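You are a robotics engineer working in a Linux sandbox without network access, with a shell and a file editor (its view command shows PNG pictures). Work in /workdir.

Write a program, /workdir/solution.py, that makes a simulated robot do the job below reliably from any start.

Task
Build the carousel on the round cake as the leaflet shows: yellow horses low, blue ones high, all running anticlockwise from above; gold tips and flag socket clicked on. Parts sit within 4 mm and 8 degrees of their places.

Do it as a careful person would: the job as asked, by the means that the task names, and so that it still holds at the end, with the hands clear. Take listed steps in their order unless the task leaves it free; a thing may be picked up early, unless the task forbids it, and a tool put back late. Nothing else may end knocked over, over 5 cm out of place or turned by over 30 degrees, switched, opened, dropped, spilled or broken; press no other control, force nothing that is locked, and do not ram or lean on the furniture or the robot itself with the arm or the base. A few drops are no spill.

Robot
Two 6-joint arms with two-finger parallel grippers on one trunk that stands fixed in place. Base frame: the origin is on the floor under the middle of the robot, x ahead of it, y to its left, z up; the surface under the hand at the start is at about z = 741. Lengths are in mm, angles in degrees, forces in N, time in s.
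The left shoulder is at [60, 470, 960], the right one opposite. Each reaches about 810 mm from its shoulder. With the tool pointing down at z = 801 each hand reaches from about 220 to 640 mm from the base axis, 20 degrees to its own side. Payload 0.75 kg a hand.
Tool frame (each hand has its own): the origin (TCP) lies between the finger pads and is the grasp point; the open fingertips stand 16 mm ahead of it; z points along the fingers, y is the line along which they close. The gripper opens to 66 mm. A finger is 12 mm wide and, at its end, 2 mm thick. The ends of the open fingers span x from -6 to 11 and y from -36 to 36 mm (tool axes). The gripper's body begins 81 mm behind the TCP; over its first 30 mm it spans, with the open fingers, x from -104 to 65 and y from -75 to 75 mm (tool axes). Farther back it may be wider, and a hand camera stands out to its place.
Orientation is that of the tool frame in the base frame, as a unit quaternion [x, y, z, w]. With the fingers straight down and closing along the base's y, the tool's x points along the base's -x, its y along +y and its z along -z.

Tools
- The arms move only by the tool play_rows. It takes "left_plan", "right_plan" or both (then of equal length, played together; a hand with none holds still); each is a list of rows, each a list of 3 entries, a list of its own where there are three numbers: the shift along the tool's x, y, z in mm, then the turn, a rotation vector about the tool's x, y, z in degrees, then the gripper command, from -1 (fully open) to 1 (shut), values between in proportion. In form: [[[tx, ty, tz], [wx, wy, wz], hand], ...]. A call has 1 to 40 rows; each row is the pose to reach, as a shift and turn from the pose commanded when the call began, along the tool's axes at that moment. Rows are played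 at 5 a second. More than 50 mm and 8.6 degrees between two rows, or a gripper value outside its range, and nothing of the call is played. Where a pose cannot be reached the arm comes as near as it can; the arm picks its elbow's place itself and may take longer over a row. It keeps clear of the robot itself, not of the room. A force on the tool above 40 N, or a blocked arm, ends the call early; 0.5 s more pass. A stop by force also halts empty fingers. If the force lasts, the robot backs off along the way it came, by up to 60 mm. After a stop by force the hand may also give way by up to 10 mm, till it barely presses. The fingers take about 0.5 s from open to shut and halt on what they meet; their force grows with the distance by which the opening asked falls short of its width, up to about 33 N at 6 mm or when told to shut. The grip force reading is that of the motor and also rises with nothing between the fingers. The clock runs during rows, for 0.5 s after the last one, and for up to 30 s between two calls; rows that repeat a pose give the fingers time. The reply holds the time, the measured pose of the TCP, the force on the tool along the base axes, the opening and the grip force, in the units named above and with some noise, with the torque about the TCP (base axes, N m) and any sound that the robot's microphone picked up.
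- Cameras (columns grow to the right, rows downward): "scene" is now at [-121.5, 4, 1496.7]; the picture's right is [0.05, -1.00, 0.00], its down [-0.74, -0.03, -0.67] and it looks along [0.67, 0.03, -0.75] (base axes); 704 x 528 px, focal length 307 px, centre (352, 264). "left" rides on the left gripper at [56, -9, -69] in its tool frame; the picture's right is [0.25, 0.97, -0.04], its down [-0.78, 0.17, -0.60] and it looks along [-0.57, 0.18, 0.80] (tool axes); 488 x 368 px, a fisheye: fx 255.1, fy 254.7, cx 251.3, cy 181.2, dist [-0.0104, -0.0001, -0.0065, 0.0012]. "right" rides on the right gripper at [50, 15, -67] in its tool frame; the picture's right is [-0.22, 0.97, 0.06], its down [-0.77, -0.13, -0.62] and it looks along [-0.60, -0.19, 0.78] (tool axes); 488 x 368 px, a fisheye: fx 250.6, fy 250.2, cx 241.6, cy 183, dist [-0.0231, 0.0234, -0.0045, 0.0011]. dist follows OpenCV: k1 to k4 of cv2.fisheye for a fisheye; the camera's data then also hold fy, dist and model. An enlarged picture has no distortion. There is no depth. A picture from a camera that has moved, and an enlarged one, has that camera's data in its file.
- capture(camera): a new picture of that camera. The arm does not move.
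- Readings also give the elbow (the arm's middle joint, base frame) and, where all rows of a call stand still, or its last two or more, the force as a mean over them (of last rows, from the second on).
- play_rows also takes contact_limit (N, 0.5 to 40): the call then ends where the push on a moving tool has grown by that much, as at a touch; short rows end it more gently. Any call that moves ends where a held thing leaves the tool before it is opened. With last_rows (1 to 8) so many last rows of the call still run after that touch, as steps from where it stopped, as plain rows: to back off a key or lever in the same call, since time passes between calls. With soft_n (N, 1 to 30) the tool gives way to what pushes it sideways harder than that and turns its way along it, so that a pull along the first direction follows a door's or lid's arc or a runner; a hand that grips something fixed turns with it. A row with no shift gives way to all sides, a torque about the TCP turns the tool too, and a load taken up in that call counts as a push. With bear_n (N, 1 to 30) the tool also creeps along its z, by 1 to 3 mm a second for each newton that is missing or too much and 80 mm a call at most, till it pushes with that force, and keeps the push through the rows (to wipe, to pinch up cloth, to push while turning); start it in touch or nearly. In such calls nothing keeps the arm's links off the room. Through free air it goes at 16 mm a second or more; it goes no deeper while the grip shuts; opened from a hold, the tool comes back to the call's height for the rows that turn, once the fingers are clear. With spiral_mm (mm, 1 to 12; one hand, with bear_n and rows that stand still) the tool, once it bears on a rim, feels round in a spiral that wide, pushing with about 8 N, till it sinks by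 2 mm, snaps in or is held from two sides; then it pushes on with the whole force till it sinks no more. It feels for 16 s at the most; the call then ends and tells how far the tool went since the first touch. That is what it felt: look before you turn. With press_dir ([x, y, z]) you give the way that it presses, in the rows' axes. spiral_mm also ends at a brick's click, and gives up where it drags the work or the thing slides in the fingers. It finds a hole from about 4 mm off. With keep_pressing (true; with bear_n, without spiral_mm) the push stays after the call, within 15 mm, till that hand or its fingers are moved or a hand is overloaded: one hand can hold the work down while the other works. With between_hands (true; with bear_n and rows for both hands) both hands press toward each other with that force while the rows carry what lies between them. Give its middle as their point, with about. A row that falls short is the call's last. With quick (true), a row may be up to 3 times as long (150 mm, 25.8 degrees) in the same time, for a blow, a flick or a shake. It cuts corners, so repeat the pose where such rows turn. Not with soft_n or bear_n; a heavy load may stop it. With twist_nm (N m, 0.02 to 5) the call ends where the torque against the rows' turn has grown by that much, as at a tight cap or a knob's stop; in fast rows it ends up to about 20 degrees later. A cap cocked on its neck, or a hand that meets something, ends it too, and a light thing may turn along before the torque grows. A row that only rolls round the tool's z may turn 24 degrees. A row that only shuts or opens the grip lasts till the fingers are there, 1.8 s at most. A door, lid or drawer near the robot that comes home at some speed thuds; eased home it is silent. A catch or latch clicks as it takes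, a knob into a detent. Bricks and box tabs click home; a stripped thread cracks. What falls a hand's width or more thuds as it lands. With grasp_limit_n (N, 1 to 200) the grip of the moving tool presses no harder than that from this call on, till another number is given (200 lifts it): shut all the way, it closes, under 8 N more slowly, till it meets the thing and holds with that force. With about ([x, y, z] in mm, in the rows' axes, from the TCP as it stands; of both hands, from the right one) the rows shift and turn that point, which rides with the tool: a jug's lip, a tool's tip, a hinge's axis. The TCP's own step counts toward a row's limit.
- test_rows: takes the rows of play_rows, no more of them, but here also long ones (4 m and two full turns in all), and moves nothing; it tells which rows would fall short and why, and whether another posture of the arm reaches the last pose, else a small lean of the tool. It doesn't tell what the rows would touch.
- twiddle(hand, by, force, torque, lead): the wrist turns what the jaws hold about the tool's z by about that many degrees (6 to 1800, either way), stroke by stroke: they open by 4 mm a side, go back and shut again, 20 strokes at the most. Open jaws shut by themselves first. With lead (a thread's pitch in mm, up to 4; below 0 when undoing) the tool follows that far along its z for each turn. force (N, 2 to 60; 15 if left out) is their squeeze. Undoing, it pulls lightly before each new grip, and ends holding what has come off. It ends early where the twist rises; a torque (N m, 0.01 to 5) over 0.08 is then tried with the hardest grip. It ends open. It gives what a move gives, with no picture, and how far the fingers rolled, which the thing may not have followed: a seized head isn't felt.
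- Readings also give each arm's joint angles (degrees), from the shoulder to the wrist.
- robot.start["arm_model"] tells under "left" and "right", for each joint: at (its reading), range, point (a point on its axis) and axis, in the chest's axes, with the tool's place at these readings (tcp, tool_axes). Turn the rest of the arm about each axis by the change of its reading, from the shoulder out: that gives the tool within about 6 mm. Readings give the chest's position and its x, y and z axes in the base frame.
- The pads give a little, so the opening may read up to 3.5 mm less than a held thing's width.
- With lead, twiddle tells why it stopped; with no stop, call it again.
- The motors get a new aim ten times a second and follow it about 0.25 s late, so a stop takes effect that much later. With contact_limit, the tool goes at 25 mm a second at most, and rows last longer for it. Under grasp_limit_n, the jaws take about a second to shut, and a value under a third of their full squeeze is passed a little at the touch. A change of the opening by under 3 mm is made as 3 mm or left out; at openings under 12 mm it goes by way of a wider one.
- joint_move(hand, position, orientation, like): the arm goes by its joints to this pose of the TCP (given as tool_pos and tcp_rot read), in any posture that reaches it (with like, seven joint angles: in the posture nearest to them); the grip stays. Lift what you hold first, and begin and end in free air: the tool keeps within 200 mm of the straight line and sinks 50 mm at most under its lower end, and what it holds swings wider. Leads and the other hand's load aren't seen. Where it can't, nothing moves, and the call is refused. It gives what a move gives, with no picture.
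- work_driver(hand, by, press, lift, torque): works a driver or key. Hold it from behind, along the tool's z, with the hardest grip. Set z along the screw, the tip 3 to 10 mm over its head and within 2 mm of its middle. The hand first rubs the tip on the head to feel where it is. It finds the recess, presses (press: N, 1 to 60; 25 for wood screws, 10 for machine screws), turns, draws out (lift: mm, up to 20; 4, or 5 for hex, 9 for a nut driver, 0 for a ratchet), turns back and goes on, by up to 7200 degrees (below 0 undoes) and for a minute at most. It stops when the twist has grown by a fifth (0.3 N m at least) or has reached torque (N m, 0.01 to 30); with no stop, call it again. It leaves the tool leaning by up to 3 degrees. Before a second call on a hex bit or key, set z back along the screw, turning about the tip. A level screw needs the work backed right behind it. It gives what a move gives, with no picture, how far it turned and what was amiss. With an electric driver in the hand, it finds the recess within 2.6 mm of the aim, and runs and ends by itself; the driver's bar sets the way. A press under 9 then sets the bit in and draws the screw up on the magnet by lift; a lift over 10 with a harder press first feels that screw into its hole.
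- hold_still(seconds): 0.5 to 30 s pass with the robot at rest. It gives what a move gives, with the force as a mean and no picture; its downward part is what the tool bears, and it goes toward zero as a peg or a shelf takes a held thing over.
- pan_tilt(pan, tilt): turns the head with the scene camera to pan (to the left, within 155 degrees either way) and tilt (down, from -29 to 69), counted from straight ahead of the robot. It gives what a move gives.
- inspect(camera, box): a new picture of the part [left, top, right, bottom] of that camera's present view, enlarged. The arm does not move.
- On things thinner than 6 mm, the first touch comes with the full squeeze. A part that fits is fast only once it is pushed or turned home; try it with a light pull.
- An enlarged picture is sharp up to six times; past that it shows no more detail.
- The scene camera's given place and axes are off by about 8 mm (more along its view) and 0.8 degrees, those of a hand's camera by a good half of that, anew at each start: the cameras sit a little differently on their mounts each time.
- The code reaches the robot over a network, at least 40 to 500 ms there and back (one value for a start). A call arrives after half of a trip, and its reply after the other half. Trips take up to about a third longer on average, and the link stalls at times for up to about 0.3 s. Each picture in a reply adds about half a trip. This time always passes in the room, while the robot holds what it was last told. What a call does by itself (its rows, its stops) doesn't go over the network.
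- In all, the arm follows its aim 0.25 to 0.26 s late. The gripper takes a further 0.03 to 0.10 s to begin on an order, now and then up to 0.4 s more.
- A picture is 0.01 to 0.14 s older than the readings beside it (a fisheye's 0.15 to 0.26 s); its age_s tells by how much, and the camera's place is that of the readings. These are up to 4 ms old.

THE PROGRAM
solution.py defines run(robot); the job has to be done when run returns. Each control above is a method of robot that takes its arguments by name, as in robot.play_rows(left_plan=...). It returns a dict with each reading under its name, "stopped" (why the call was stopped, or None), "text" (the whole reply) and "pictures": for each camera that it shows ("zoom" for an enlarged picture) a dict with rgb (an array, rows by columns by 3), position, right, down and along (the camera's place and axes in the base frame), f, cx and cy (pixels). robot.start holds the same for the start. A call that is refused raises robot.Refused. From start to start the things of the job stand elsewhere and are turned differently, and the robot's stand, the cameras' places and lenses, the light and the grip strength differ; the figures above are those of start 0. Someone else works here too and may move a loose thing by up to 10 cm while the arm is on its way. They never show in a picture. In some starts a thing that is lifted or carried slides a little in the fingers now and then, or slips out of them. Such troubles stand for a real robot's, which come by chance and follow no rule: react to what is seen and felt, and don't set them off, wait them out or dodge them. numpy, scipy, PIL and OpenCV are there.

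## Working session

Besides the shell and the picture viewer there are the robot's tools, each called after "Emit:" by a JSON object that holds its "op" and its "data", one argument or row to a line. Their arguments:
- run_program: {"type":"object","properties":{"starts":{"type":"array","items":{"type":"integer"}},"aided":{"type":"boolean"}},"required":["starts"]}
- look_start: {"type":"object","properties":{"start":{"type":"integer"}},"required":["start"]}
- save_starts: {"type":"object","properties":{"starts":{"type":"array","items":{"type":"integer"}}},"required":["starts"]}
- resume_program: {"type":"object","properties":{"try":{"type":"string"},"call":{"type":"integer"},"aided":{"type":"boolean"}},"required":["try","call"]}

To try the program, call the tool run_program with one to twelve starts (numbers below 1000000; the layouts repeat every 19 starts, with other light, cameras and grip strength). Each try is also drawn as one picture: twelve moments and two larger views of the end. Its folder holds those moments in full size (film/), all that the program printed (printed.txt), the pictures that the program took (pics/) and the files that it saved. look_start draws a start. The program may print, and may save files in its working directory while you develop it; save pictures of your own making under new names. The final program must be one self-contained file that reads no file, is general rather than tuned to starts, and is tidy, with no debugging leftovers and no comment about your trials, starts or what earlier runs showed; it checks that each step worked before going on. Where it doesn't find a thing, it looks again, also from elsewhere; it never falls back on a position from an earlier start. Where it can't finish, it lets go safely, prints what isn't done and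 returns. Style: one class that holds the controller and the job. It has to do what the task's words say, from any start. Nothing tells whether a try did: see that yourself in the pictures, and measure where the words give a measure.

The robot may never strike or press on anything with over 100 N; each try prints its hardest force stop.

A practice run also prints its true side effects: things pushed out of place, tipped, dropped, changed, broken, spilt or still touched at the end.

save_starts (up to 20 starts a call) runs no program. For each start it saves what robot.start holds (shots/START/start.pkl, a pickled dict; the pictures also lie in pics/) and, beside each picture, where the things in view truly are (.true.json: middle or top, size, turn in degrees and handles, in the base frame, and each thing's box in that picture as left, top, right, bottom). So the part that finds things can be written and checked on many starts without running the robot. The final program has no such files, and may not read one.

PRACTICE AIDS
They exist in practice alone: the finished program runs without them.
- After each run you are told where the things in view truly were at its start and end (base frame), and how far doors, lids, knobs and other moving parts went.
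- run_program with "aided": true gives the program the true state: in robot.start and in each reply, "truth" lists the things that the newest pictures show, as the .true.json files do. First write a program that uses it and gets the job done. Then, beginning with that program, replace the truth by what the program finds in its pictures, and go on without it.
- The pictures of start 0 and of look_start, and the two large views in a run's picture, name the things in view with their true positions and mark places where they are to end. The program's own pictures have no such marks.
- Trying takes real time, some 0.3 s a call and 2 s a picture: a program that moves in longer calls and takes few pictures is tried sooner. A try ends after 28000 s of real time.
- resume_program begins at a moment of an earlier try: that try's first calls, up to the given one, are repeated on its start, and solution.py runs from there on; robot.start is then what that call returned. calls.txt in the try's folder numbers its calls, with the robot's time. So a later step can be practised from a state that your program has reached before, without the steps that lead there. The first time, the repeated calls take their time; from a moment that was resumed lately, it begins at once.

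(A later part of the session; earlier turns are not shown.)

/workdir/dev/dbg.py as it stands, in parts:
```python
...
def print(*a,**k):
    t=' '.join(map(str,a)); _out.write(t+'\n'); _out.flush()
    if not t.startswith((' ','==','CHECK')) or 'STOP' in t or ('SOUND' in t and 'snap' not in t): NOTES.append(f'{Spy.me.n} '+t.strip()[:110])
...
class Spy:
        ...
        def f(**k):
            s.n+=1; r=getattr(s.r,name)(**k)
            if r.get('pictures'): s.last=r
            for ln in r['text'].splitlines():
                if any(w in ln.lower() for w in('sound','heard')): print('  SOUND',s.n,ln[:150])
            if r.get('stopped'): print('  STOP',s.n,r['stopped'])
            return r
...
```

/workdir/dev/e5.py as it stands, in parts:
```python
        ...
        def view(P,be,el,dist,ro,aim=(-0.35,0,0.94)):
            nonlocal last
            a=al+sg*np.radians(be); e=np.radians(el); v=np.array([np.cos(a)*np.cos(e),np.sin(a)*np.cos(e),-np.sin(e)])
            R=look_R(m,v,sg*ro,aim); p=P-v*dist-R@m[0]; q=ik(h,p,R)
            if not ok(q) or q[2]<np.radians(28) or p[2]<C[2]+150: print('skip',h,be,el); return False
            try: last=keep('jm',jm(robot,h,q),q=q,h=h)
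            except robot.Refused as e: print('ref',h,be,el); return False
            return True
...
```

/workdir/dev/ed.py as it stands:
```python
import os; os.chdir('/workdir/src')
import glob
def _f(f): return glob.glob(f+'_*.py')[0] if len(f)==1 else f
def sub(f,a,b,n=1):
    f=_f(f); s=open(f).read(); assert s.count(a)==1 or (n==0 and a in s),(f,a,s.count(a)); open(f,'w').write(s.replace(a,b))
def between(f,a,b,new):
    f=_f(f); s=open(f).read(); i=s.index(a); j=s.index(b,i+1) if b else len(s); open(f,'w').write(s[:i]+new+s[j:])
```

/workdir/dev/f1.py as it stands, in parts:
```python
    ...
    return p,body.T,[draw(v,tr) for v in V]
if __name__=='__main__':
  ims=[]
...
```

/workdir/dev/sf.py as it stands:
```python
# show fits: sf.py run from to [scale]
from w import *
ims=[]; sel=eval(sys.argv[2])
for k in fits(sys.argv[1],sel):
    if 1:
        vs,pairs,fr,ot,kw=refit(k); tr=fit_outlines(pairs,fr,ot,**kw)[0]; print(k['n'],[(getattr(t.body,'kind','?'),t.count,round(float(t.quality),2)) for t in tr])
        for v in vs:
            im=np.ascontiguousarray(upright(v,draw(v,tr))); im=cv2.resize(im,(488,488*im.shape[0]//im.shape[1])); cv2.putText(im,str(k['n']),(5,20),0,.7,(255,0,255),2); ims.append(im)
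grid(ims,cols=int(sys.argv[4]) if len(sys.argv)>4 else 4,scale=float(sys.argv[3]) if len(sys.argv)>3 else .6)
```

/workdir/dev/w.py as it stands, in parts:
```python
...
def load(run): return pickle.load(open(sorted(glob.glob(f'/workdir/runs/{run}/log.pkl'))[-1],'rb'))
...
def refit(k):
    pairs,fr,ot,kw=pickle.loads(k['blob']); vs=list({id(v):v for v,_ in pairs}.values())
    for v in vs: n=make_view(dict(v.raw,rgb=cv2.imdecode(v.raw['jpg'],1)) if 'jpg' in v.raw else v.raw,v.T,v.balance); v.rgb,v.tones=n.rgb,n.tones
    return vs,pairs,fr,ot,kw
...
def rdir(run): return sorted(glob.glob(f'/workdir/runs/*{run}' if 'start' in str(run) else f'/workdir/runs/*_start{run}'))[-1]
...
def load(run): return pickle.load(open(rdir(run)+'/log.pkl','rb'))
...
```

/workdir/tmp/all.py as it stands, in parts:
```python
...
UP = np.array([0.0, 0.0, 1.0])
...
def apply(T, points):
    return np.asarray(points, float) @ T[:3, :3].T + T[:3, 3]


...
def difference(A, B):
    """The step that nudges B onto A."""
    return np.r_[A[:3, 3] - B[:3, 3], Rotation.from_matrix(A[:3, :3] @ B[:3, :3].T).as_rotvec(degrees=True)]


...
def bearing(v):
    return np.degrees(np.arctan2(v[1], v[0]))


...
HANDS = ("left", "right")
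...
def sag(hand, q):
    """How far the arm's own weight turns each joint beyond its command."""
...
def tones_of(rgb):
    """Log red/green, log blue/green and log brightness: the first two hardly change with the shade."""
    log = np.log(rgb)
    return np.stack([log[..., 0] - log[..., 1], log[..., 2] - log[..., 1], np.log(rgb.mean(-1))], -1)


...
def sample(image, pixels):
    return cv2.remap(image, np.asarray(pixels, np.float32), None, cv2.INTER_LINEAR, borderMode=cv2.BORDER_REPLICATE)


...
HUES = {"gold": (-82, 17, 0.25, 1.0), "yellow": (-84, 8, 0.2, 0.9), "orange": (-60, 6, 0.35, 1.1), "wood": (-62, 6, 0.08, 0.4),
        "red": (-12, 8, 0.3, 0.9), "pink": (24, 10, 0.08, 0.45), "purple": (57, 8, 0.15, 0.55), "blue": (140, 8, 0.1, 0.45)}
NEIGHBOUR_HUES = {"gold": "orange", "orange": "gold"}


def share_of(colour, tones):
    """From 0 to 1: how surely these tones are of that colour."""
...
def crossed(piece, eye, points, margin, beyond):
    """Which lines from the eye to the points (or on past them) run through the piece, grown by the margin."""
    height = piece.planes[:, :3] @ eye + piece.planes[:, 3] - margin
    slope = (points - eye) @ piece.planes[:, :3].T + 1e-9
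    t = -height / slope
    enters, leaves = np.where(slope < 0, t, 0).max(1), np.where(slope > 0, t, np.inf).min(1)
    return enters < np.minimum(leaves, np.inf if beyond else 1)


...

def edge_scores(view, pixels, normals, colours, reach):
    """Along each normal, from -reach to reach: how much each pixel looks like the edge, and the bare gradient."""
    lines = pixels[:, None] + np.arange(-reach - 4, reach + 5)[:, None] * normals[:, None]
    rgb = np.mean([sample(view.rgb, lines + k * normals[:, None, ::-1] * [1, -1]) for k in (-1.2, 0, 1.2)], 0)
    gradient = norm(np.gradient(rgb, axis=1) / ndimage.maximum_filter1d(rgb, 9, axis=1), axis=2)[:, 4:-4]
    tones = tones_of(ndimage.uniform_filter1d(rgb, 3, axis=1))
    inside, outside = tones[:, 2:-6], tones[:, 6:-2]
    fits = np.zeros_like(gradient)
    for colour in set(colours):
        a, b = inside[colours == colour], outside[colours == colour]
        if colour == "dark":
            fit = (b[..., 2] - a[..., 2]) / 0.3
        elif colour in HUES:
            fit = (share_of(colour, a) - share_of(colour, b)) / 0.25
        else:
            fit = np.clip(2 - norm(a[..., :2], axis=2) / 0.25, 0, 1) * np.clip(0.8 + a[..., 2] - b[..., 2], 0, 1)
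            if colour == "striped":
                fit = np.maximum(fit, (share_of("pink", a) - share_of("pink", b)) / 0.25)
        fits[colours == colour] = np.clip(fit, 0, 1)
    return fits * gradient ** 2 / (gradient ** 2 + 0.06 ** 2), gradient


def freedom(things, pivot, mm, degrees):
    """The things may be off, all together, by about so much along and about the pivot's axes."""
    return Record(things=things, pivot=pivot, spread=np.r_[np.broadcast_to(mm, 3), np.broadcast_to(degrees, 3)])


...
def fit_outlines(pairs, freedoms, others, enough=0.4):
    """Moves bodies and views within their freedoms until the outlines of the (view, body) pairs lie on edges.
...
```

```bash
cd /workdir/dev; grep -v -e '^CHECK' -e '^  j ' ../runs/027_start41/debug.txt | cut -c1-170 | awk 'NR>28'; grep -e '^  j 9[6-9]' ../runs/027_start41/debug.txt
```

```text
 took 528 12.6 [-0.2 -0.  -1.1  0.3  0.9  0.7]
  end 555 [ 0.2 -0.3  1.8  0.5 -0.2 -0.3] [0.8 0.9] ([387.0, -33.0, 856.0], 0, -49.0, [832.0, 879.0])
== 562 yellow horse left cost 2.2 tilt 25 at [465. 370. 771.] cpu 0.2
 took 575 12.4 [ 0.7  0.3 -0.9  0.6 -0.2  0.1]
  end 602 [ 0.2  0.2  1.   0.3 -0.2 -0. ] [0.9 1. ] ([486.0, 54.0, 856.0], 0, 132.0, [832.0, 879.0])
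== 609 blue horse left cost 2.2 tilt 15 at [413. 256. 771.] cpu 3.8
 took 621 12.4 [-0.5  0.2 -0.3 -0.5  1.6 -0.3]
  down 627 [297. -83. 746.] 1.0
== 634 blue horse right cost 1.8 tilt 25 at [297. -84. 746.] cpu 0.7
blue horse: the blue horse is not where it was seen; trying again
 survey 642 {'blue horse': 1} cpu 0.6
== 642 blue horse left cost 2.0 tilt 32 at [522. 382. 771.] cpu 3.4
 took 653 12.1 [ 0.4  0.1 -0.5  1.   0.   0.4]
  down 660 [297. -83. 746.] 1.0
 survey 665 {'blue horse': 2} cpu 0.6
blue horse: no blue horse was found; trying again
 survey 668 {'blue horse': 2} cpu 0.6
blue horse: no blue horse was found; trying again
 survey 671 {'blue horse': 2} cpu 0.6
blue horse: no blue horse was found; trying again
GAVE UP the blue horse could not be fitted
 survey 674 {'blue horse': 2} cpu 0.6
blue horse: no blue horse was found; trying again
 survey 677 {'blue horse': 2} cpu 0.6
blue horse: no blue horse was found; trying again
 survey 680 {'blue horse': 2} cpu 0.6
blue horse: no blue horse was found; trying again
 survey 683 {'blue horse': 2} cpu 0.6
blue horse: no blue horse was found; trying again
 survey 686 {'blue horse': 2} cpu 0.7
blue horse: no blue horse was found; trying again
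 survey 689 {'blue horse': 2} cpu 0.6
blue horse: no blue horse was found; trying again
GAVE UP the blue horse could not be fitted
  rev column [-0.4  0.4 -0.1  0.1  0.2 -0. ] [0.9 1.  1. ]
  rev pole [ 0.2  0.2  0.3 -0.2 -0.1 -0. ] [0.5 0.8 1. ]
  rev pole [ 1.6  0.7  1.8  1.3 -1.7  0. ] [0.  0.8 1. ]
  rev pole [ 0.4  0.4 -0.9 -0.  -0.3  0. ] [0.8 0.  1. ]
  rev pole [ 0.4 -0.1  0.4  0.4 -0.9 -0. ] [0.9 1.  0.9]
  rev tall spacer [ 0.3 -0.3 -0.2  0.   0.6  0. ] [1.  1.  0.9]
  rev short spacer [-0.1 -0.6 -0.2  0.4 -0.4  0. ] [1.  0.8 1. ]
  rev short spacer [-0.7  0.1  0.3 -0.2 -0.  -0. ] [0.8 0.  1. ]
  rev tall spacer [-0.6 -0.5  0.4  0.4 -0.1 -0. ] [0.9 0.9 0.9]
  rev yellow horse [-0.2 -0.5  0.9  0.  -0.2 -0.1] [1.  0.9 1. ]
  rev yellow horse [ 0.1 -0.1  1.4  0.1 -0.3 -0.4] [1.  0.9 1. ]
 survey 703 {'blue horse': 2} cpu 0.6
== 703 canopy right cost 1.5 tilt 44 at [ 466. -315.  772.] cpu 1.0
 took 714 26.2 [-0.5 -0.2  1.6 -0.  -0.7  0.2]
  end 822 [-0.   0.3 -0.1  1.2  1.2 -0.7] [0.7 0.6] ([437.0, 11.0, 936.0], 0, -94.0, [914.0, 958.0])
 survey 829 {'blue horse': 2} cpu 0.6
== 829 tip right cost 1.5 tilt 38 at [ 322. -201.  771.] cpu 1.7
tip: the tip is not where it was seen; trying again
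 survey 837 {'blue horse': 2} cpu 0.7
== 837 tip right cost 1.6 tilt 38 at [ 390. -242.  771.] cpu 1.8
 took 847 14.8 [-0.2 -0.1  0.8  0.3 -1.  -0.5]
  SOUND 873 heard: snap
  press 874 True 2,1,4@46.3 5,3,6@45.2 1,0,10@44.8 -3,-1,12@44.2 -6,-4,12@43.3 0,-3,17@42.2 -1,-1,16@33.9 2,2,2@35.9
  end 878 [ 0.4 -0.4  1.5  1.9  1.8 -0. ] [0.7 0. ] []
 survey 885 {'blue horse': 2} cpu 0.7
== 885 tip right cost 1.6 tilt 32 at [ 280. -263.  771.] cpu 1.4
 took 896 14.9 [-2.9 -0.1 -0.5 -0.2 -0.4 -0.1]
  SOUND 931 heard: snap
  press 932 True -2,-3,3@43.5 0,-2,5@41.5 2,0,8@38.8 -2,-2,6@35.0 -2,-3,-1@36.2
  end 936 [ 0.6  0.   1.9  2.3  1.6 -0. ] [0.7 0.1] []
 survey 943 {'blue horse': 2} cpu 0.6
== 943 tip right cost 1.6 tilt 32 at [ 303. -308.  771.] cpu 0.8
 took 954 14.6 [-3.2 -0.2  3.1  0.7  0.7 -0.8]
tip: the tip could not be made out over its place; trying again
  SOUND 1014 heard: snap
  press 1015 True 4,5,3@48.4 -11,-13,1@44.3 0,1,7@43.8 -7,-9,5@37.7 5,7,1@39.3
  end 1019 [0. 0. 0. 0. 0. 0.] [0.2 0. ] []
 survey 1026 {'blue horse': 2} cpu 0.6
== 1026 tip right cost 1.8 tilt 38 at [ 290. -384.  771.] cpu 0.5
 took 1039 14.9 [-1.1 -0.1  1.5  1.1 -1.1 -0.8]
  SOUND 1062 heard: snap
  press 1063 True 2,3,4@49.0 -1,-2,4@46.4 -5,-7,6@44.4 -3,-3,9@42.9 -1,0,12@41.3 0,0,12@37.3 2,5,0@39.1
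  end 1067 [ 0.5 -0.3  1.2  0.4  3.  -0. ] [0.5 0. ] []
 survey 1074 {'blue horse': 2} cpu 0.6
== 1074 socket right cost 1.5 tilt 38 at [ 360. -275.  771.] cpu 0.5
 took 1086 16.6 [ 1.6  0.1 -0.1 -0.2 -0.7 -0.4]
  SOUND 1119 heard: snap
  press 1120 True 1,0,3@99.5 1,-1,4@96.3 -2,-4,5@94.4 -5,-6,7@93.1 2,2,13@93.1 -4,-3,15@92.5 0,0,17@92.0 0,-3,23@95.6 1,2,0@97.0
  end 1124 [ 0.5 -0.   1.7  0.  -0.1  0. ] [0.3 0.6] []
 survey 1131 {'blue horse': 2} cpu 0.6
== 1131 flag right cost 1.7 tilt 44 at [ 342. -379.  751.] cpu 0.2
 took 1143 4.0 [-0.4 -0.   3.3  0.2 -2.2 -0.3]
  end 1182 [ 0.8  0.  -0.4 -2.5 -1.6  0.1] [0.9 0.7] ([436.0, 15.0, 1004.0], 4, 87.0, [975.0, 1032.0])
  rev column [ 0.6  0.9  1.   0.5 -0.4  0. ] [1. 1. 1.]
  rev pole [-0.5  0.6  0.1 -0.1  2.3 -0. ] [0. 1. 0.]
  rev pole [ 0.9  0.7  1.3  0.9 -0.4 -0. ] [0. 1. 1.]
  rev pole [0.7 0.8 0.9 1.4 0.4 0. ] [0.9 0.  0. ]
  rev pole [-0.4  0.1  0.3  0.3 -0.  -0. ] [1.  0.9 1. ]
  rev tall spacer [ 0.4 -0.5 -0.7  0.4  0.1  0. ] [0.9 1.  0. ]
  rev short spacer [ 0.5 -0.3 -1.2  0.  -0.7  0. ] [0.  0.8 0.9]
  rev short spacer [-0.6  0.1  0.5 -0.7  0.3 -0. ] [0.9 0.  0. ]
  rev tall spacer [-0.3  0.3 -0.   0.2 -0.1 -0. ] [1.  0.9 0.9]
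  rev yellow horse [-0.1 -0.4  0.8 -0.  -0.1  0.5] [1.  1.  0.9]
  rev yellow horse [ 0.1 -0.3  1.3  0.1 -0.2  2.6] [1.  0.9 0. ]
  rev canopy [0.6 0.1 0.  0.1 0.1 0.2] [0.9 0.9 1. ]
  rev tip [ 1.4 -0.1  0.8  2.1  1.8  0. ] [0.  0.8 0.6]
  rev tip [ 0.6 -0.6  1.2  4.   1.7  0. ] [0.9 0.7 0.5]
  rev tip [ 0.2 -0.2  1.1  0.6  0.2  0. ] [0.9 0.  0.4]
  rev tip [-0.7 -0.4  0.9  0.3  1.4  0. ] [0.9 0.  0.5]
  rev socket [ 0.2 -0.1  2.1 -0.3 -0.2  0. ] [0.7 0.3 0.7]
  rev flag [ 0.2 -0.2 -1.  -2.4 -0.8  3.2] [0.9 0.5 0.9]
 JUDGE colu r1 a-42 z94 t0 | pole r65 a-1 z74 t0 | spac r65 a-1 z41 t0 | hors r65 a-1 z72 t0 y2 | pole r64 a0 z74 t1 | spac r66 a-0 z51 t0 | pole r65 a1 z74 t1 | spac r64
DONE 18 1885.8
  j 961 [0.7 1.  2.6] [-2.1 -3.5] [0.6 0.5 0.6 0.9]
  j 964 [-1.2 -0.4  8. ] [1.6 1.3] [0.8 0.6 0.6 0.9]
  j 967 [0.2 1.8 2.6] [-1.6 -1.4] [0.6 0.6 0.6 0.9]
  j 970 [-2.4 -0.4  6.8] [1.4 2. ] [0.7 0.6 0.6 0.9]
  j 973 [-0.1 -0.1  0.7] [-0.4 -0.3] [0.6 0.4 0.6 0.9]
  j 976 [-0.8  2.1 -2. ] [-1.3 -2. ] [0.5 0.6 0.  1. ]
  j 979 [-0.4 -0.6  6.5] [1.6 1.7] [0.7 0.5 0.6 0.8]
  j 982 [-0.1 -0.2  1.4] [-1.4 -0.6] [0.7 0.6 0.9 0.9]
  j 985 [-2.   2.4 -3.3] [ 0.8 -0.1] [0.6 0.4 0.  1. ]
  j 998 [ 0.2 -1.3 21.2] [-0.1 -0.3] [0.9 0.8 0.7 0.9]
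```

```bash
cd /workdir/dev; cat > ev.py <<'E'
# ev.py tag stride runs... : true and displaced qualities of the logged fits
from w import *
import multiprocessing as mp, collections
def one(f):
    k=pickle.load(open(f,'rb')); vs,pairs,fr,ot,kw=refit(k)
    if len(pairs)>8 or not pairs: return []
    tr=fit_outlines(pairs,fr,ot,**kw)[0]; out=[dict(f=f,kind=getattr(t.body,'kind','hole'),v=[v is t.view for v in vs].index(True),n=t.count,q=t.quality,ppm=t.view.f/norm(t.view.T[:3,3]-t.body.T[:3,3]),rel=inv(t.view.T)@t.body.T) for t in tr]
    vs,pairs,fr,ot,kw=refit(k)
    for v in vs: v.rgb=np.ascontiguousarray(np.rot90(v.rgb)) if v.size[0]==v.size[1] else np.roll(v.rgb,(150,200),(0,1))
    for o,t in zip(out,fit_outlines(pairs,fr,ot,**kw)[0]): o['false']=t.quality
    return out
if __name__=='__main__':
    fs=[f for r in sys.argv[3:] for f in sorted(glob.glob(rdir(r)+'/fit_*.pkl'))][::int(sys.argv[2])]
    R=sum(mp.Pool(2).map(one,fs),[]); pickle.dump(R,open(f'/workdir/tmp/ev_{sys.argv[1]}.pkl','wb'))
    G=collections.defaultdict(list)
    for r in R:
        if r['n']>=25: G[r['kind']].append((r['q'],r['false']))
    for k,g in G.items(): g=np.array(g); print('%-13s %3d'%(k,len(g)),'true',np.percentile(g[:,0],[0,5,20,50]),'false',np.percentile(g[:,1],[50,80,95,100]))
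E
python - <<'E'
from ed import *
sub('d','''    enters, leaves = np.where(slope < 0, t, 0).max(1), np.where(slope > 0, t, np.inf).min(1)
    return enters < np.minimum(leaves, np.inf if beyond else 1)''','''    enters, leaves = np.where(slope < 0, t, 0).max(1), np.where(slope > 0, t, np.inf).min(1)
    return np.maximum(enters, NEAREST_SIGHT / norm(points - eye, axis=1)) < np.minimum(leaves, np.inf if beyond else 1)''')
sub('d','''"orange": "gold"}
''','''"orange": "gold"}
NEAREST_SIGHT = 25
''')
E
time python ev.py base 2 38 39 40 41
```

```text
column         83 true [0.51 0.67 0.74 0.89] false [0.15 0.24 0.59 0.76]
hole           51 true [0.01 0.54 0.8  0.96] false [0.09 0.28 0.57 0.61]
pole          201 true [0.   0.31 0.72 0.94] false [0.   0.01 0.05 0.14]
short spacer   34 true [0.41 0.45 0.54 0.67] false [0.07 0.18 0.44 0.47]
tall spacer    25 true [0.67 0.77 0.86 0.91] false [0.01 0.03 0.05 0.07]
yellow horse   34 true [0.55 0.59 0.77 0.86] false [0.02 0.04 0.05 0.07]
blue horse     19 true [0.33 0.44 0.7  0.79] false [0.01 0.04 0.06 0.13]
canopy         52 true [0.54 0.6  0.64 0.7 ] false [0.05 0.07 0.09 0.1 ]
tip            74 true [0.   0.25 0.42 0.53] false [0.08 0.36 0.44 0.45]
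socket         35 true [0.04 0.32 0.45 0.7 ] false [0.02 0.06 0.12 0.14]
flag           21 true [0.75 0.75 0.81 0.85] false [0.05 0.14 0.27 0.42]
real	0m29.956s
user	0m55.476s
sys	0m0.897s
```

```bash
cd /workdir/dev; python - <<'E'
s=open('ev.py').read()
s=s.replace("def one(f):\n","def one(a):\n    f,g=a\n").replace("    for v in vs: v.rgb=np.ascontiguousarray(np.rot90(v.rgb)) if v.size[0]==v.size[1] else np.roll(v.rgb,(150,200),(0,1))",
"    ws=refit(pickle.load(open(g,'rb')))[0]\n    for i,v in enumerate(vs): v.rgb=cv2.resize(ws[i%len(ws)].rgb,tuple(map(int,v.size)))").replace("map(one,fs)","map(one,list(zip(fs,np.roll(fs,len(fs)//5))))")
open('ev.py','w').write(s)
E
python ev.py base 2 38 39 40 41; python - <<'E'
from ed import *
sub('d','def edge_scores(view, pixels, normals, colours, reach):\n    """Along each normal, from -reach to reach: how much each pixel looks like the edge, and the bare gradient."""',
'def edge_scores(view, pixels, normals, colours, reach, depths):\n    """Along each normal, from -reach to reach: how much each pixel looks like the edge, and the bare gradient.\n\n    The colours are compared at so many pixels from the edge, on either side."""')
between('d','    lines = pixels[:, None] + np.arange','def freedom(','''    lines = pixels[:, None] + np.arange(-reach - 10, reach + 11)[:, None] * normals[:, None]
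    rgb = np.mean([sample(view.rgb, lines + k * normals[:, None, ::-1] * [1, -1]) for k in (-1.2, 0, 1.2)], 0)
    gradient = norm(np.gradient(rgb, axis=1) / ndimage.maximum_filter1d(rgb, 9, axis=1), axis=2)[:, 10:-10]
    tones = tones_of(ndimage.uniform_filter1d(rgb, 3, axis=1))
    fits = np.zeros_like(gradient)
    for colour, depth in product(set(colours), depths):
        mine = colours == colour
        a, b = tones[mine, 10 - depth:-10 - depth], tones[mine, 10 + depth:depth - 10]
        if colour == "dark":
            fit = (b[..., 2] - a[..., 2]) / 0.3
        elif colour in HUES:
            fit = (share_of(colour, a) - share_of(colour, b)) / 0.25
        else:
            fit = np.clip(2 - norm(a[..., :2], axis=2) / 0.25, 0, 1) * np.clip(0.8 + a[..., 2] - b[..., 2], 0, 1)
            if colour == "striped":
                fit = np.maximum(fit, (share_of("pink", a) - share_of("pink", b)) / 0.25)
        fits[mine] = np.maximum(fits[mine], np.clip(fit, FL * (depth > 2), 1 if depth == 2 else CAP))
    return fits * gradient ** 2 / (gradient ** 2 + GR ** 2), gradient


''')
sub('d','colours, reach)\n    expected','colours, reach, [2] + [depth for depth in (5, 9) if depth < DP * pixels_per_mm])\n    expected')
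sub('d','NEAREST_SIGHT = 25\n','NEAREST_SIGHT = 25\nimport os; FL,CAP,GR,DP=eval(os.environ.get("P","0,.6,.06,1.5"))\n')
E
for P in 0,.6,.06,1.5 .25,.6,.06,1.5; do echo $P; P=$P python ev.py $P 2 38 39 40 41; done
```

```text
column         83 true [0.51 0.67 0.74 0.89] false [0.11 0.2  0.48 0.81]
hole           51 true [0.01 0.54 0.8  0.96] false [0.   0.06 0.19 0.86]
pole          201 true [0.   0.31 0.72 0.94] false [0.01 0.05 0.18 1.  ]
short spacer   34 true [0.41 0.45 0.54 0.67] false [0.02 0.13 0.32 0.59]
tall spacer    25 true [0.67 0.77 0.86 0.91] false [0.   0.03 0.07 0.08]
yellow horse   34 true [0.55 0.59 0.77 0.86] false [0.01 0.04 0.08 0.11]
blue horse     19 true [0.33 0.44 0.7  0.79] false [0.   0.01 0.02 0.02]
canopy         52 true [0.54 0.6  0.64 0.7 ] false [0.01 0.04 0.08 0.11]
tip            74 true [0.   0.25 0.42 0.53] false [0.04 0.16 0.25 0.57]
socket         35 true [0.04 0.32 0.45 0.7 ] false [0.02 0.08 0.15 0.19]
flag           21 true [0.75 0.75 0.81 0.85] false [0.06 0.12 0.16 0.17]
0,.6,.06,1.5
column         83 true [0.51 0.67 0.74 0.88] false [0.11 0.21 0.49 0.79]
hole           52 true [0.06 0.54 0.8  0.96] false [0.   0.07 0.19 0.87]
pole          201 true [0.05 0.82 0.94 0.99] false [0.02 0.08 0.28 1.  ]
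short spacer   34 true [0.56 0.65 0.82 0.92] false [0.06 0.2  0.5  0.63]
tall spacer    25 true [0.81 0.87 0.95 0.99] false [0.   0.05 0.08 0.08]
yellow horse   34 true [0.6  0.68 0.86 0.89] false [0.02 0.05 0.09 0.11]
blue horse     19 true [0.44 0.52 0.82 0.9 ] false [0.   0.01 0.02 0.03]
canopy         52 true [0.54 0.6  0.64 0.7 ] false [0.01 0.04 0.08 0.11]
tip            74 true [0.   0.71 0.81 0.86] false [0.06 0.27 0.52 0.63]
socket         35 true [0.48 0.55 0.69 0.91] false [0.02 0.11 0.19 0.24]
flag           21 true [0.77 0.79 0.85 0.9 ] false [0.06 0.12 0.17 0.18]
.25,.6,.06,1.5
column         83 true [0.51 0.67 0.74 0.88] false [0.11 0.21 0.5  0.79]
hole           52 true [0.07 0.54 0.8  0.96] false [0.   0.07 0.19 0.9 ]
pole          201 true [0.07 0.82 0.94 0.99] false [0.04 0.1  0.28 1.  ]
short spacer   34 true [0.62 0.71 0.88 0.94] false [0.08 0.23 0.5  0.68]
tall spacer    25 true [0.87 0.87 0.96 0.99] false [0.05 0.09 0.12 0.16]
yellow horse   34 true [0.67 0.7  0.89 0.93] false [0.06 0.09 0.16 0.2 ]
blue horse     19 true [0.64 0.65 0.87 0.93] false [0.02 0.04 0.09 0.14]
canopy         52 true [0.54 0.6  0.64 0.7 ] false [0.01 0.04 0.08 0.11]
tip            74 true [0.   0.76 0.86 0.89] false [0.11 0.36 0.54 0.62]
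socket         35 true [0.62 0.65 0.74 0.92] false [0.05 0.17 0.26 0.28]
flag           21 true [0.78 0.82 0.88 0.92] false [0.08 0.13 0.18 0.19]
```

```bash
cd /workdir/dev; python - <<'E'
from ed import *
sub('d','import os; FL,CAP,GR,DP=eval(os.environ.get("P","0,.6,.06,1.5"))\n','')
sub('d','np.clip(fit, FL * (depth > 2), 1 if depth == 2 else CAP))','np.clip(fit, 0, 1) if depth == depths[0] else np.clip(fit, 0.22, 0.6))')
sub('d','GR ** 2','0.06 ** 2'); sub('d','DP * pixels','1.5 * pixels')
E
python - <<'E'
from w import *
A=pickle.load(open('/workdir/tmp/ev_base.pkl','rb'));B=pickle.load(open('/workdir/tmp/ev_.25,.6,.06,1.5.pkl','rb'))
for k in set(a['kind'] for a in A): print(k,np.percentile([norm((a['rel']-b['rel'])[:3,3]) for a,b in zip(A,B) if a['kind']==k],[50,90,100]),end='; ')
E
echo; for s in 41 39; do sed -n '/== .* canopy/,/end/p' ../runs/027_start$s/debug.txt | cut -c1-100; done; grep -v -e '^CHECK' -e '^  j ' -e rev -e tip ../runs/027_start39/debug.txt | cut -c1-110 | grep -B2 -A2 -e 'no free' -e thud
```

```text
yellow horse [0.05 0.19 0.63]; canopy [0. 0. 0.]; pole [0.22 1.18 4.03]; column [0.   0.51 1.45]; blue horse [0.1  0.8  2.43]; socket [0.27 1.68 3.29]; hole [0.04 0.33 0.92]; tip [0.84 2.29 3.04]; flag [0.2  0.58 2.3 ]; short spacer [0.34 1.16 2.37]; tall spacer [0.08 1.08 2.58]; 
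== 703 canopy right cost 1.5 tilt 44 at [ 466. -315.  772.] cpu 1.0
 took 714 26.2 [-0.5 -0.2  1.6 -0.  -0.7  0.2]
  j 719 [ 0.3 -4.2 10.7] [1.1 0.4] [0.7 0.7 0.8 0.  0.8 1. ]
  j 723 [-1.2  0.7  4.9] [ 0.2 -0.3] [0.7 0.6 0.9 0.  0.7 1. ]
  j 727 [-0.5 -0.2  4.1] [ 0.3 -0.2] [0.7 0.6 0.9 0.  0.7 1. ]
  j 731 [-0.1  0.6  0. ] [-0.  -0.4] [0.7 0.6 0.9 0.  0.7 1. ]
  j 735 [0.  2.5 8.1] [-0.2  0.1] [0.7 0.7 0.9 0.  0.8 1. ]
  j 739 [ 1.6 -0.2  2.9] [-0.1  0.1] [0.7 0.7 0.9 0.  0.7 1. ]
  j 743 [ 1.5 -0.6  0.4] [0.  0.1] [0.7 0.6 0.9 0.  0.7 1. ]
  j 747 [-0.9  0.7  2.7] [0.2 0.3] [0.7 0.6 0.9 0.  0.7 1. ]
  j 751 [-1.4  2.   2.5] [ 0.3 -0. ] [0.7 0.7 0.9 0.  0.7 1. ]
  j 755 [0.6 0.4 2.3] [0.1 0. ] [0.7 0.6 0.9 0.  0.7 1. ]
  j 759 [-0.2 -0.2 -0.1] [1.1 3. ] [0.7 0.6 0.9 0.  0.7 1. ]
  j 763 [ 1.6 -0.9  5.1] [0.1 0.4] [0.7 0.6 0.9 0.  0.7 1. ]
  j 767 [ 0.1 -0.7  2.9] [0.3 0.1] [0.7 0.7 0.9 0.  0.7 1. ]
  j 771 [ 0.4 -0.8  0.3] [-0.1 -0.3] [0.7 0.6 0.9 0.  0.7 1. ]
  j 775 [0.3 2.  6.4] [0.  0.3] [0.7 0.7 0.9 0.  0.7 1. ]
  j 779 [-0.6  0.3  2.9] [-0.1 -0. ] [0.7 0.5 0.9 0.  0.7 1. ]
  j 783 [-2.8  0.4  8.1] [-0.1  0.4] [0.7 0.6 0.9 0.  0.5 1. ]
  j 787 [-0.2  0.8  6.1] [-0.1 -0.1] [0.7 0.7 0.9 0.  0.5 1. ]
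  j 791 [-1.8 -1.5  0.7] [0.7 0.1] [0.6 0.6 0.9 0.  0.5 1. ]
  j 795 [ 4.7 -0.3  3.6] [0.3 0.2] [0.6 0.7 0.9 0.  0.7 1. ]
  j 799 [1.2 0.2 4.2] [-0.  0.] [0.6 0.5 0.9 0.  0.7 1. ]
  j 803 [-0.5  0.6  3.1] [0.  0.1] [0.6 0.6 0.9 0.  0.7 1. ]
  j 807 [-0.1  0.6 -5.7] [ 0.  -0.3] [0.6 0.6 0.9 0.  0.7 1. ]
  j 811 [ -1.2   1.1 -27.9] [-0.2 -0.7] [0.6 0.6 0.9 0.  0.9 1. ]
  j 817 [ -1.1   0.6 -44. ] [0.1 1.2] [0.6 0.6 0.9 0.  1.  1. ]
  end 822 [-0.   0.3 -0.1  1.2  1.2 -0.7] [0.7 0.6] ([437.0, 11.0, 936.0], 0, -94.0, [914.0, 958.0])
== 701 canopy right cost 1.6 tilt 38 at [ 548. -366.  758.] cpu 1.0
 took 712 24.6 [ 0.1 -1.1  1.5 -0.5 -0.9 -0.1]
  j 717 [-2.9  0.7 14. ] [-0.1 -0.2] [0.8 0.7 0.7 0.  0.9 1. ]
  j 721 [-1.4  0.1  2.3] [0.1 0.1] [0.8 0.8 0.7 0.  1.  1. ]
  j 725 [-0.5  0.1  4.5] [ 0.  -0.2] [0.8 0.8 0.7 0.  1.  1. ]
  j 729 [ 0.3 -1.5 -7.5] [-0.1 -0.4] [0.8 0.8 0.6 0.  1.  1. ]
  j 733 [  1.4  -3.  -28.8] [-0.1  0. ] [0.8 0.8 0.7 0.  1.  1. ]
  j 738 [ -0.6  -2.8 -44.2] [ 2.5 -0.1] [0.8 0.9 0.7 0.  1.  1. ]
  end 743 [ 0.   0.  -0.6 -0.  -0.7  0. ] [0.9 0.9] ([457.0, -51.0, 913.0], 0, 9.0, [892.0, 934.0])
== 117 pole right cost 2.9 tilt 55 at [573.  84. 738.] cpu 3.0
 took 131 4.1 [ 1.9 -0.6 -0.5 -0.2 -3.1  0.1]
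pole: the left arm found no free way; trying again
  end 160 [ 0.2  0.4  0.3  0.8  0.5 -0. ] [0.7 1. ] ([508.0, -89.0, 839.0], 1, -74.0, [769.0, 910.0])
== 167 pole left cost 1.7 tilt 44 at [596. 135. 738.] cpu 2.3
--
== 306 short spacer left cost 4.9 tilt 55 at [517. 141. 757.] cpu 1.1
 took 317 15.0 [-0.2 -0.1 -1.1 -0.2 -1.1  0. ]
  SOUND 356 heard: thud
  end 359 [ 0.1 -0.2  0.2 -1.7 -0.5 -0. ] [0.  0.4] ([507.0, -88.0, 808.0], 0, -25.0, [802.0, 815.0])
== 366 tall spacer left cost 2.0 tilt 55 at [522. 104. 757.] cpu 1.1
--
== 514 yellow horse right cost 2.0 tilt 25 at [336.  48. 733.] cpu 0.6
 took 526 11.7 [-0.6 -0.5 -1.1  0.1  1.1 -0.1]
yellow horse: the right arm found no free way; trying again
  end 565 [ 1.1 -0.   0.6 -0.2  0.  -1.1] [0.9 0.8] ([507.0, -89.0, 837.0], 0, 53.0, [815.0, 859.0])
== 573 yellow horse left cost 2.8 tilt 60 at [458. 299. 757.] cpu 0.3
```

```bash
cd /workdir/dev; cat > q2.py <<'E'
from w import *
for run,sel in ((41,range(719,818)),(39,range(717,740))):
  for k in fits(run,sel):
    vs,pairs,fr,ot,kw=refit(k); g=pairs[-1][1]; p=pairs[0][1]; h=max(x.points[:,2].max() for x in g.pieces); a=apply(g.T,UP*h); b=p.T[:3,3].copy()
    tr,C=fit_outlines(pairs,fr,ot,**kw)
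    if k['n']<745 or k['n']>795: print(k['n'],a[:2].round(1),apply(g.T,UP*h)[:2].round(1),'can',b[:2].round(1),p.T[:3,3].round(1),[int(bearing(a-v.T[:3,3])) for v in vs])
E
python q2.py; python sf.py 41 "[727,731]" .8 3
```

```text
719 [437.2   9.8] [439.6  11.3] can [438.8   9.1] [439.9   7.1 982.8] [71, -33, 0]
723 [439.6  11.3] [441.9  10.7] can [440.3  11.6] [440.7  11.4 976.6] [69, -32, 0]
727 [441.8  10.8] [441.3  11.3] can [441.1  10.8] [440.9  11.  975.7] [68, -32, 0]
731 [441.4  11.3] [442.6  12. ] can [442.6  13. ] [442.5  12.6 971.2] [68, -32, 0]
735 [442.6  12. ] [443.4  10. ] can [442.7  12.8] [443.4  12.4 979.3] [69, -32, 1]
739 [443.4   9.9] [442.8  10.5] can [444.9  10. ] [444.4  10.3 974.1] [69, -32, 0]
743 [442.9  10.5] [441.6  11.6] can [443.4  10.8] [443.2  10.9 971.7] [69, -32, 0]
799 [438.3  10. ] [437.1   9.7] can [438.7  10. ] [438.3   9.9 975.3] [69, -32, 0]
803 [437.3   9.8] [436.7   9.4] can [436.7  10.1] [436.2   9.9 974.4] [69, -32, 0]
807 [436.7   9.4] [437.6  10.1] can [436.9  10.3] [437.4  10.6 965.9] [70, -33, 0]
811 [437.6  10.1] [437.    8.4] can [435.2   9.2] [435.8   9.5 943.7] [69, -33, 0]
817 [437.    8.4] [436.4   8. ] can [435.5   9.4] [435.4   8.6 927.8] [69, -33, 0]
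717 [460.3 -51.8] [460.4 -51.5] can [458.6 -50.5] [457.5 -50.8 959.8] [15, -69, -5]
721 [460.3 -51.5] [460.2 -51.7] can [460.4 -51.6] [458.7 -51.4 948.3] [15, -69, -5]
725 [459.9 -51.7] [459.1 -50.2] can [458.9 -50.6] [458.6 -49.9 950.2] [14, -69, -5]
729 [459.1 -50.3] [459.6 -48.2] can [459.7 -49.6] [460.  -49.7 938. ] [15, -69, -5]
733 [459.7 -48.2] [460.5 -49.8] can [461.6 -52.9] [461.9 -52.7 917. ] [20, -69, -4]
738 [460.4 -49.7] [461.7 -50.3] can [462.1 -52.7] [461.1 -53.3 901.5] [19, -69, -4]
727 [('canopy', 275, 0.68), ('canopy', 290, 0.63), ('canopy', 451, 0.88), ('column', 0, 0.0), ('column', 165, 0.68), ('column', 88, 1.0)]
731 [('canopy', 274, 0.69), ('canopy', 291, 0.57), ('canopy', 449, 0.89), ('column', 0, 0.0), ('column', 157, 0.7), ('column', 88, 0.99)]
```

View /workdir/tmp/a.png

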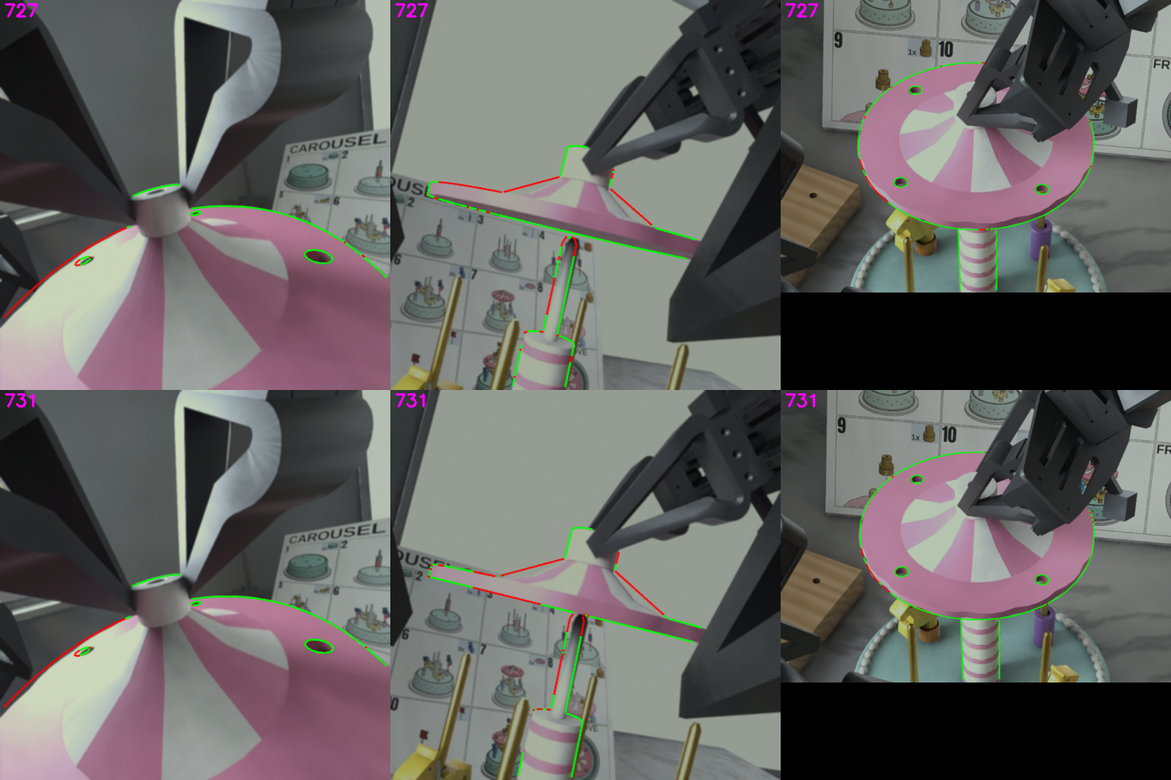

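```bash
cd /workdir/dev; cat > q3.py <<'E'
from w import *
L=load(41)
for t,k in L:
    if t=='play' and 955<=k['n']<=990:
        d=k['q']-k['q0']; print(k['n'],k['by'],'moved',d.round(1),'res',(k['q']-k['cmd'][-1]-sag(k['h'],k['q'])).round(2),'fr',k['fr'].round(2),k['F'])
for k in fits(41,range(955,992)):
    vs,pairs,fr,ot,kw=refit(k); p=pairs[0][1]; T0=p.T; hand=[f.things[0] for f in fr[-2:] if any(x is p for x in f.things)][0]; H0=hand.T
    tr,C=fit_outlines(pairs,fr,ot,**kw); print(k['n'],difference(p.T,T0).round(1),difference(hand.T,H0).round(1),[round(float(t.quality),2) for t in tr])
E
python q3.py; python sf.py 41 "[964,976]" .6 4
```

```text
955 glide moved [-32.9  47.3   1.9 -86.6 -77.4 101.1] res [ 0.33 -0.78 -0.3  -0.46  0.19  0.22] fr [0.28 0.78 0.57 0.19 0.08 0.35] [1.7, -1.1, 3.7]
956 glide moved [ 39.   37.9 -93.6 -41.9   9.5 129.9] res [-0.05  0.97 -0.62  0.   -0.02 -0.44] fr [0.25 0.7  0.54 0.12 0.18 0.19] [16.1, 19.6, 2.1]
959 step moved [-0.  -0.7  4.1  0.1 -4.9  0.1] res [-0.08  0.6   0.26  0.17 -0.65 -0.53] fr [0.25 0.7  0.54 0.12 0.18 0.19] [14.5, 19.2, 1.4]
962 step moved [  0.2   4.5 -10.7  -0.8   9.9  -0.1] res [-0.25 -1.2   1.25  0.02 -0.7  -0.56] fr [0.25 0.67 0.5  0.12 0.14 0.2 ] [-13.5, -18.5, -3.8]
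965 step moved [ 0.4 -2.4  6.1 -1.2 -5.8  1.5] res [-0.14  1.05 -0.83 -0.03  0.14 -0.08] fr [0.24 0.71 0.54 0.12 0.18 0.22] [15.7, 19.4, 1.5]
968 step moved [-0.2  1.6 -4.3  0.8  4.5 -0.5] res [ 0.27 -1.48  1.87  0.04 -1.05  0.05] fr [0.23 0.74 0.57 0.12 0.19 0.19] [-15.0, -18.0, -4.8]
971 step moved [-0.2 -2.7  6.9 -0.5 -6.6  0.7] res [ 0.14  0.71 -0.08 -0.14 -0.37 -0.29] fr [0.23 0.78 0.61 0.12 0.23 0.19] [13.7, 17.4, 1.7]
974 step moved [-0.   0.2  0.2  0.2 -0.5 -0. ] res [ 0.26 -1.3   0.96 -0.23 -0.69  0.27] fr [0.23 0.78 0.58 0.12 0.2  0.19] [-11.2, -13.3, 0.1]
977 step moved [-0.   2.5 -7.9  0.   7.6 -0.4] res [ 0.35 -1.33  1.35 -0.16 -0.67  0.23] fr [0.23 0.78 0.58 0.12 0.2  0.19] [-15.1, -17.7, -4.4]
980 step moved [ 0.2 -3.1  7.3 -0.6 -6.5  0.8] res [-0.17  0.64 -0.17 -0.08 -0.24  0.02] fr [0.23 0.78 0.58 0.12 0.2  0.19] [16.0, 19.0, 1.5]
983 step moved [-0.   1.4 -2.2  0.4  1.6  1. ] res [ 0.25 -1.05  0.79  0.06 -0.66 -0.25] fr [0.22 0.77 0.57 0.12 0.19 0.18] [-11.3, -14.6, -4.1]
986 step moved [ 0.  -0.4 -2.2 -0.7  1.2  0.3] res [ 0.24  0.93 -0.56  0.06 -0.33 -0.04] fr [0.22 0.77 0.57 0.12 0.19 0.18] [14.5, 19.9, 3.1]
958 [-0.6 -4.3  0.8 -1.6  0.7  0.9] [ 1.2 -2.2 -0.7  0.  -0.6  0. ] [0.92, 0.92, 0.91, 0.98]
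961 [ 0.7  0.7 -0.3  1.2 -0.6  0.3] [ 0.3  0.2 -0.1  0.   0.   0. ] [0.84, 0.99, 1.0, 1.0]
964 [-0.2  0.3  0.  -0.8  1.4 -0.3] [-0.   0.3  0.2  0.1  0.1 -0. ] [0.96, 0.88, 0.98, 1.0]
967 [ 0.8 -0.  -0.8  0.2 -0.9 -0.3] [ 0.5 -0.1 -0.7  0.1  0.1 -0. ] [0.84, 0.93, 0.98, 1.0]
970 [-0.7 -0.3  0.2 -2.6  0.9  0.5] [-0.   0.6 -0.2  0.1 -0.2  0. ] [0.89, 0.75, 0.99, 1.0]
973 [ 0.3  0.7 -2.2  1.  -1.1 -0.4] [-0.2  0.2 -2.   0.1  0.1 -0. ] [0.8, 0.85, 1.0, 0.99]
976 [ 0.1  0.5  0.  -0.4  0.3 -0. ] [0.1 0.5 0.1 0.  0.1 0. ] [0.78, 0.85, 0.0, 1.0]
979 [ 0.   0.2 -3.9 -0.3  0.6 -0.1] [-0.2 -0.3 -3.5 -0.1 -0.  -0. ] [0.85, 0.77, 0.77, 0.79]
982 [ 0.1  0.1 -2.2  0.9 -2.1  1.1] [-0.2  0.1 -2.4 -0.  -0.1  0. ] [0.88, 0.75, 0.98, 0.92]
985 [ 0.1  0.3 -0.2  0.5 -0.  -0.2] [ 0.1  0.3 -0.3  0.  -0.  -0. ] [0.85, 0.82, 0.0, 0.99]
988 [ 0.2 -0.1 -0.2 -0.  -0.8 -0. ] [ 0.1 -0.1 -0.2 -0.1 -0.  -0. ] [0.98, 0.93, 0.06, 0.08]
990 [ 0.4 -0.4 -0.  -0.8 -0.6 -0.1] [ 0.3 -0.2 -0.1 -0.1  0.  -0. ] [0.99, 0.96, 0.06, 0.14]
964 [('tip', 64, 0.96), ('tip', 66, 0.88), ('pole', 63, 0.98), ('pole', 69, 1.0)]
976 [('tip', 65, 0.78), ('tip', 68, 0.85), ('pole', 19, 0.0), ('pole', 36, 1.0)]
```

View /workdir/tmp/a.png

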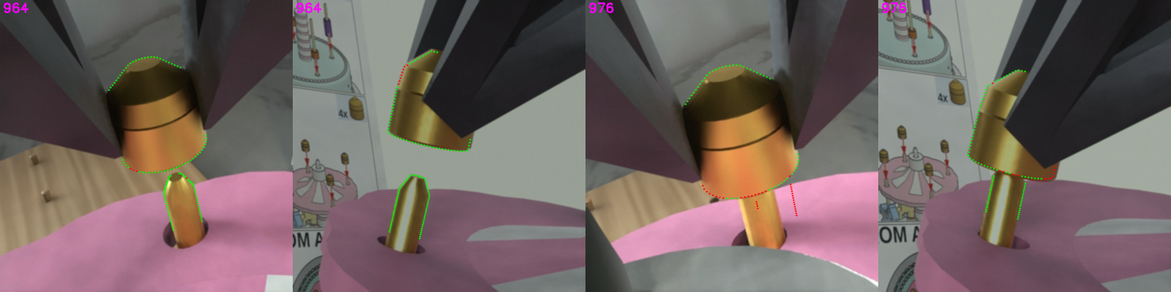

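```bash
cd /workdir/dev; cat > q4.py <<'E'
from w import *
for run in (39,41):
  L=[k for t,k in load(run) if t=='play']
  for h in HANDS:
    P=[k for k in L if k['h']==h]; E=[[[] for _ in range(6)] for _ in range(5)]
    for a,b in zip(P,P[1:]):
        if b['by']!='step' or a['by']!='step' or b['q'][2]<50 or len(b['cmd'])>5 or len(a['cmd'])>6: continue
        ra,rb=[k['q']-k['cmd'][-1]-sag(h,k['q']) for k in (a,b)]; da,db=a['q']-a['q0'],b['q']-b['q0']
        for j in range(6):
            if abs(db[j])>.15:
                e=rb[j]+b['trim'][j]+b['fr'][j]*np.sign(db[j])
                if abs(da[j])>.15:
                    if da[j]*db[j]>0: E[0][j].append(e); E[1][j].append(rb[j]-ra[j])
                    else: E[2][j].append(e); E[3][j].append((ra[j]-rb[j])*np.sign(db[j])-2*b['fr'][j]); E[4][j].append((ra[j]-rb[j])*np.sign(db[j])/2)
    r=lambda X:np.array([np.sqrt(np.mean(np.square(x))) for x in X])
    print(run,h,[len(x) for x in E[0]],[len(x) for x in E[2]]); print('  same: model',r(E[0]),'incr',r(E[1])); print('  rev: model',r(E[2]),'incr',r(E[3]),'fr',np.array([np.mean(x) for x in E[4]]),np.array([np.std(x) for x in E[4]]))
E
python q4.py 2>/dev/null
```

```text
39 left [0, 16, 10, 12, 18, 18] [1, 6, 20, 18, 14, 11]
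  same: model [ nan 0.14 0.21 0.34 0.26 0.3 ] incr [ nan 0.08 0.29 0.41 0.28 0.41]
  rev: model [0.05 0.2  0.29 0.31 0.2  0.19] incr [0.01 0.37 0.37 0.38 0.21 0.25] fr [0.28 0.86 0.33 0.04 0.08 0.26] [0.   0.06 0.14 0.17 0.07 0.13]
39 right [1, 10, 6, 10, 12, 11] [0, 20, 27, 12, 29, 19]
  same: model [0.11 0.12 0.44 0.16 0.25 0.21] incr [0.18 0.14 0.39 0.26 0.38 0.3 ]
  rev: model [ nan 0.16 0.18 0.25 0.23 0.11] incr [ nan 0.21 0.33 0.34 0.28 0.16] fr [ nan 0.64 0.27 0.01 0.09 0.29] [ nan 0.06 0.09 0.11 0.12 0.09]
41 left [1, 21, 12, 16, 22, 21] [2, 2, 6, 13, 17, 13]
  same: model [0.08 0.13 0.19 0.33 0.24 0.31] incr [0.06 0.18 0.26 0.38 0.29 0.39]
  rev: model [0.09 0.08 0.14 0.22 0.28 0.29] incr [0.2  0.18 0.34 0.43 0.41 0.49] fr [ 0.25  0.68  0.39  0.01 -0.04  0.13] [0.08 0.05 0.14 0.14 0.15 0.17]
41 right [3, 13, 16, 26, 25, 29] [6, 8, 22, 22, 23, 21]
  same: model [0.1  0.09 0.23 0.24 0.27 0.33] incr [0.1  0.17 0.41 0.31 0.41 0.38]
  rev: model [0.06 0.14 0.26 0.19 0.24 0.24] incr [0.06 0.19 0.35 0.25 0.35 0.3 ] fr [0.25 0.61 0.45 0.07 0.03 0.21] [0.02 0.07 0.16 0.09 0.13 0.12]
```

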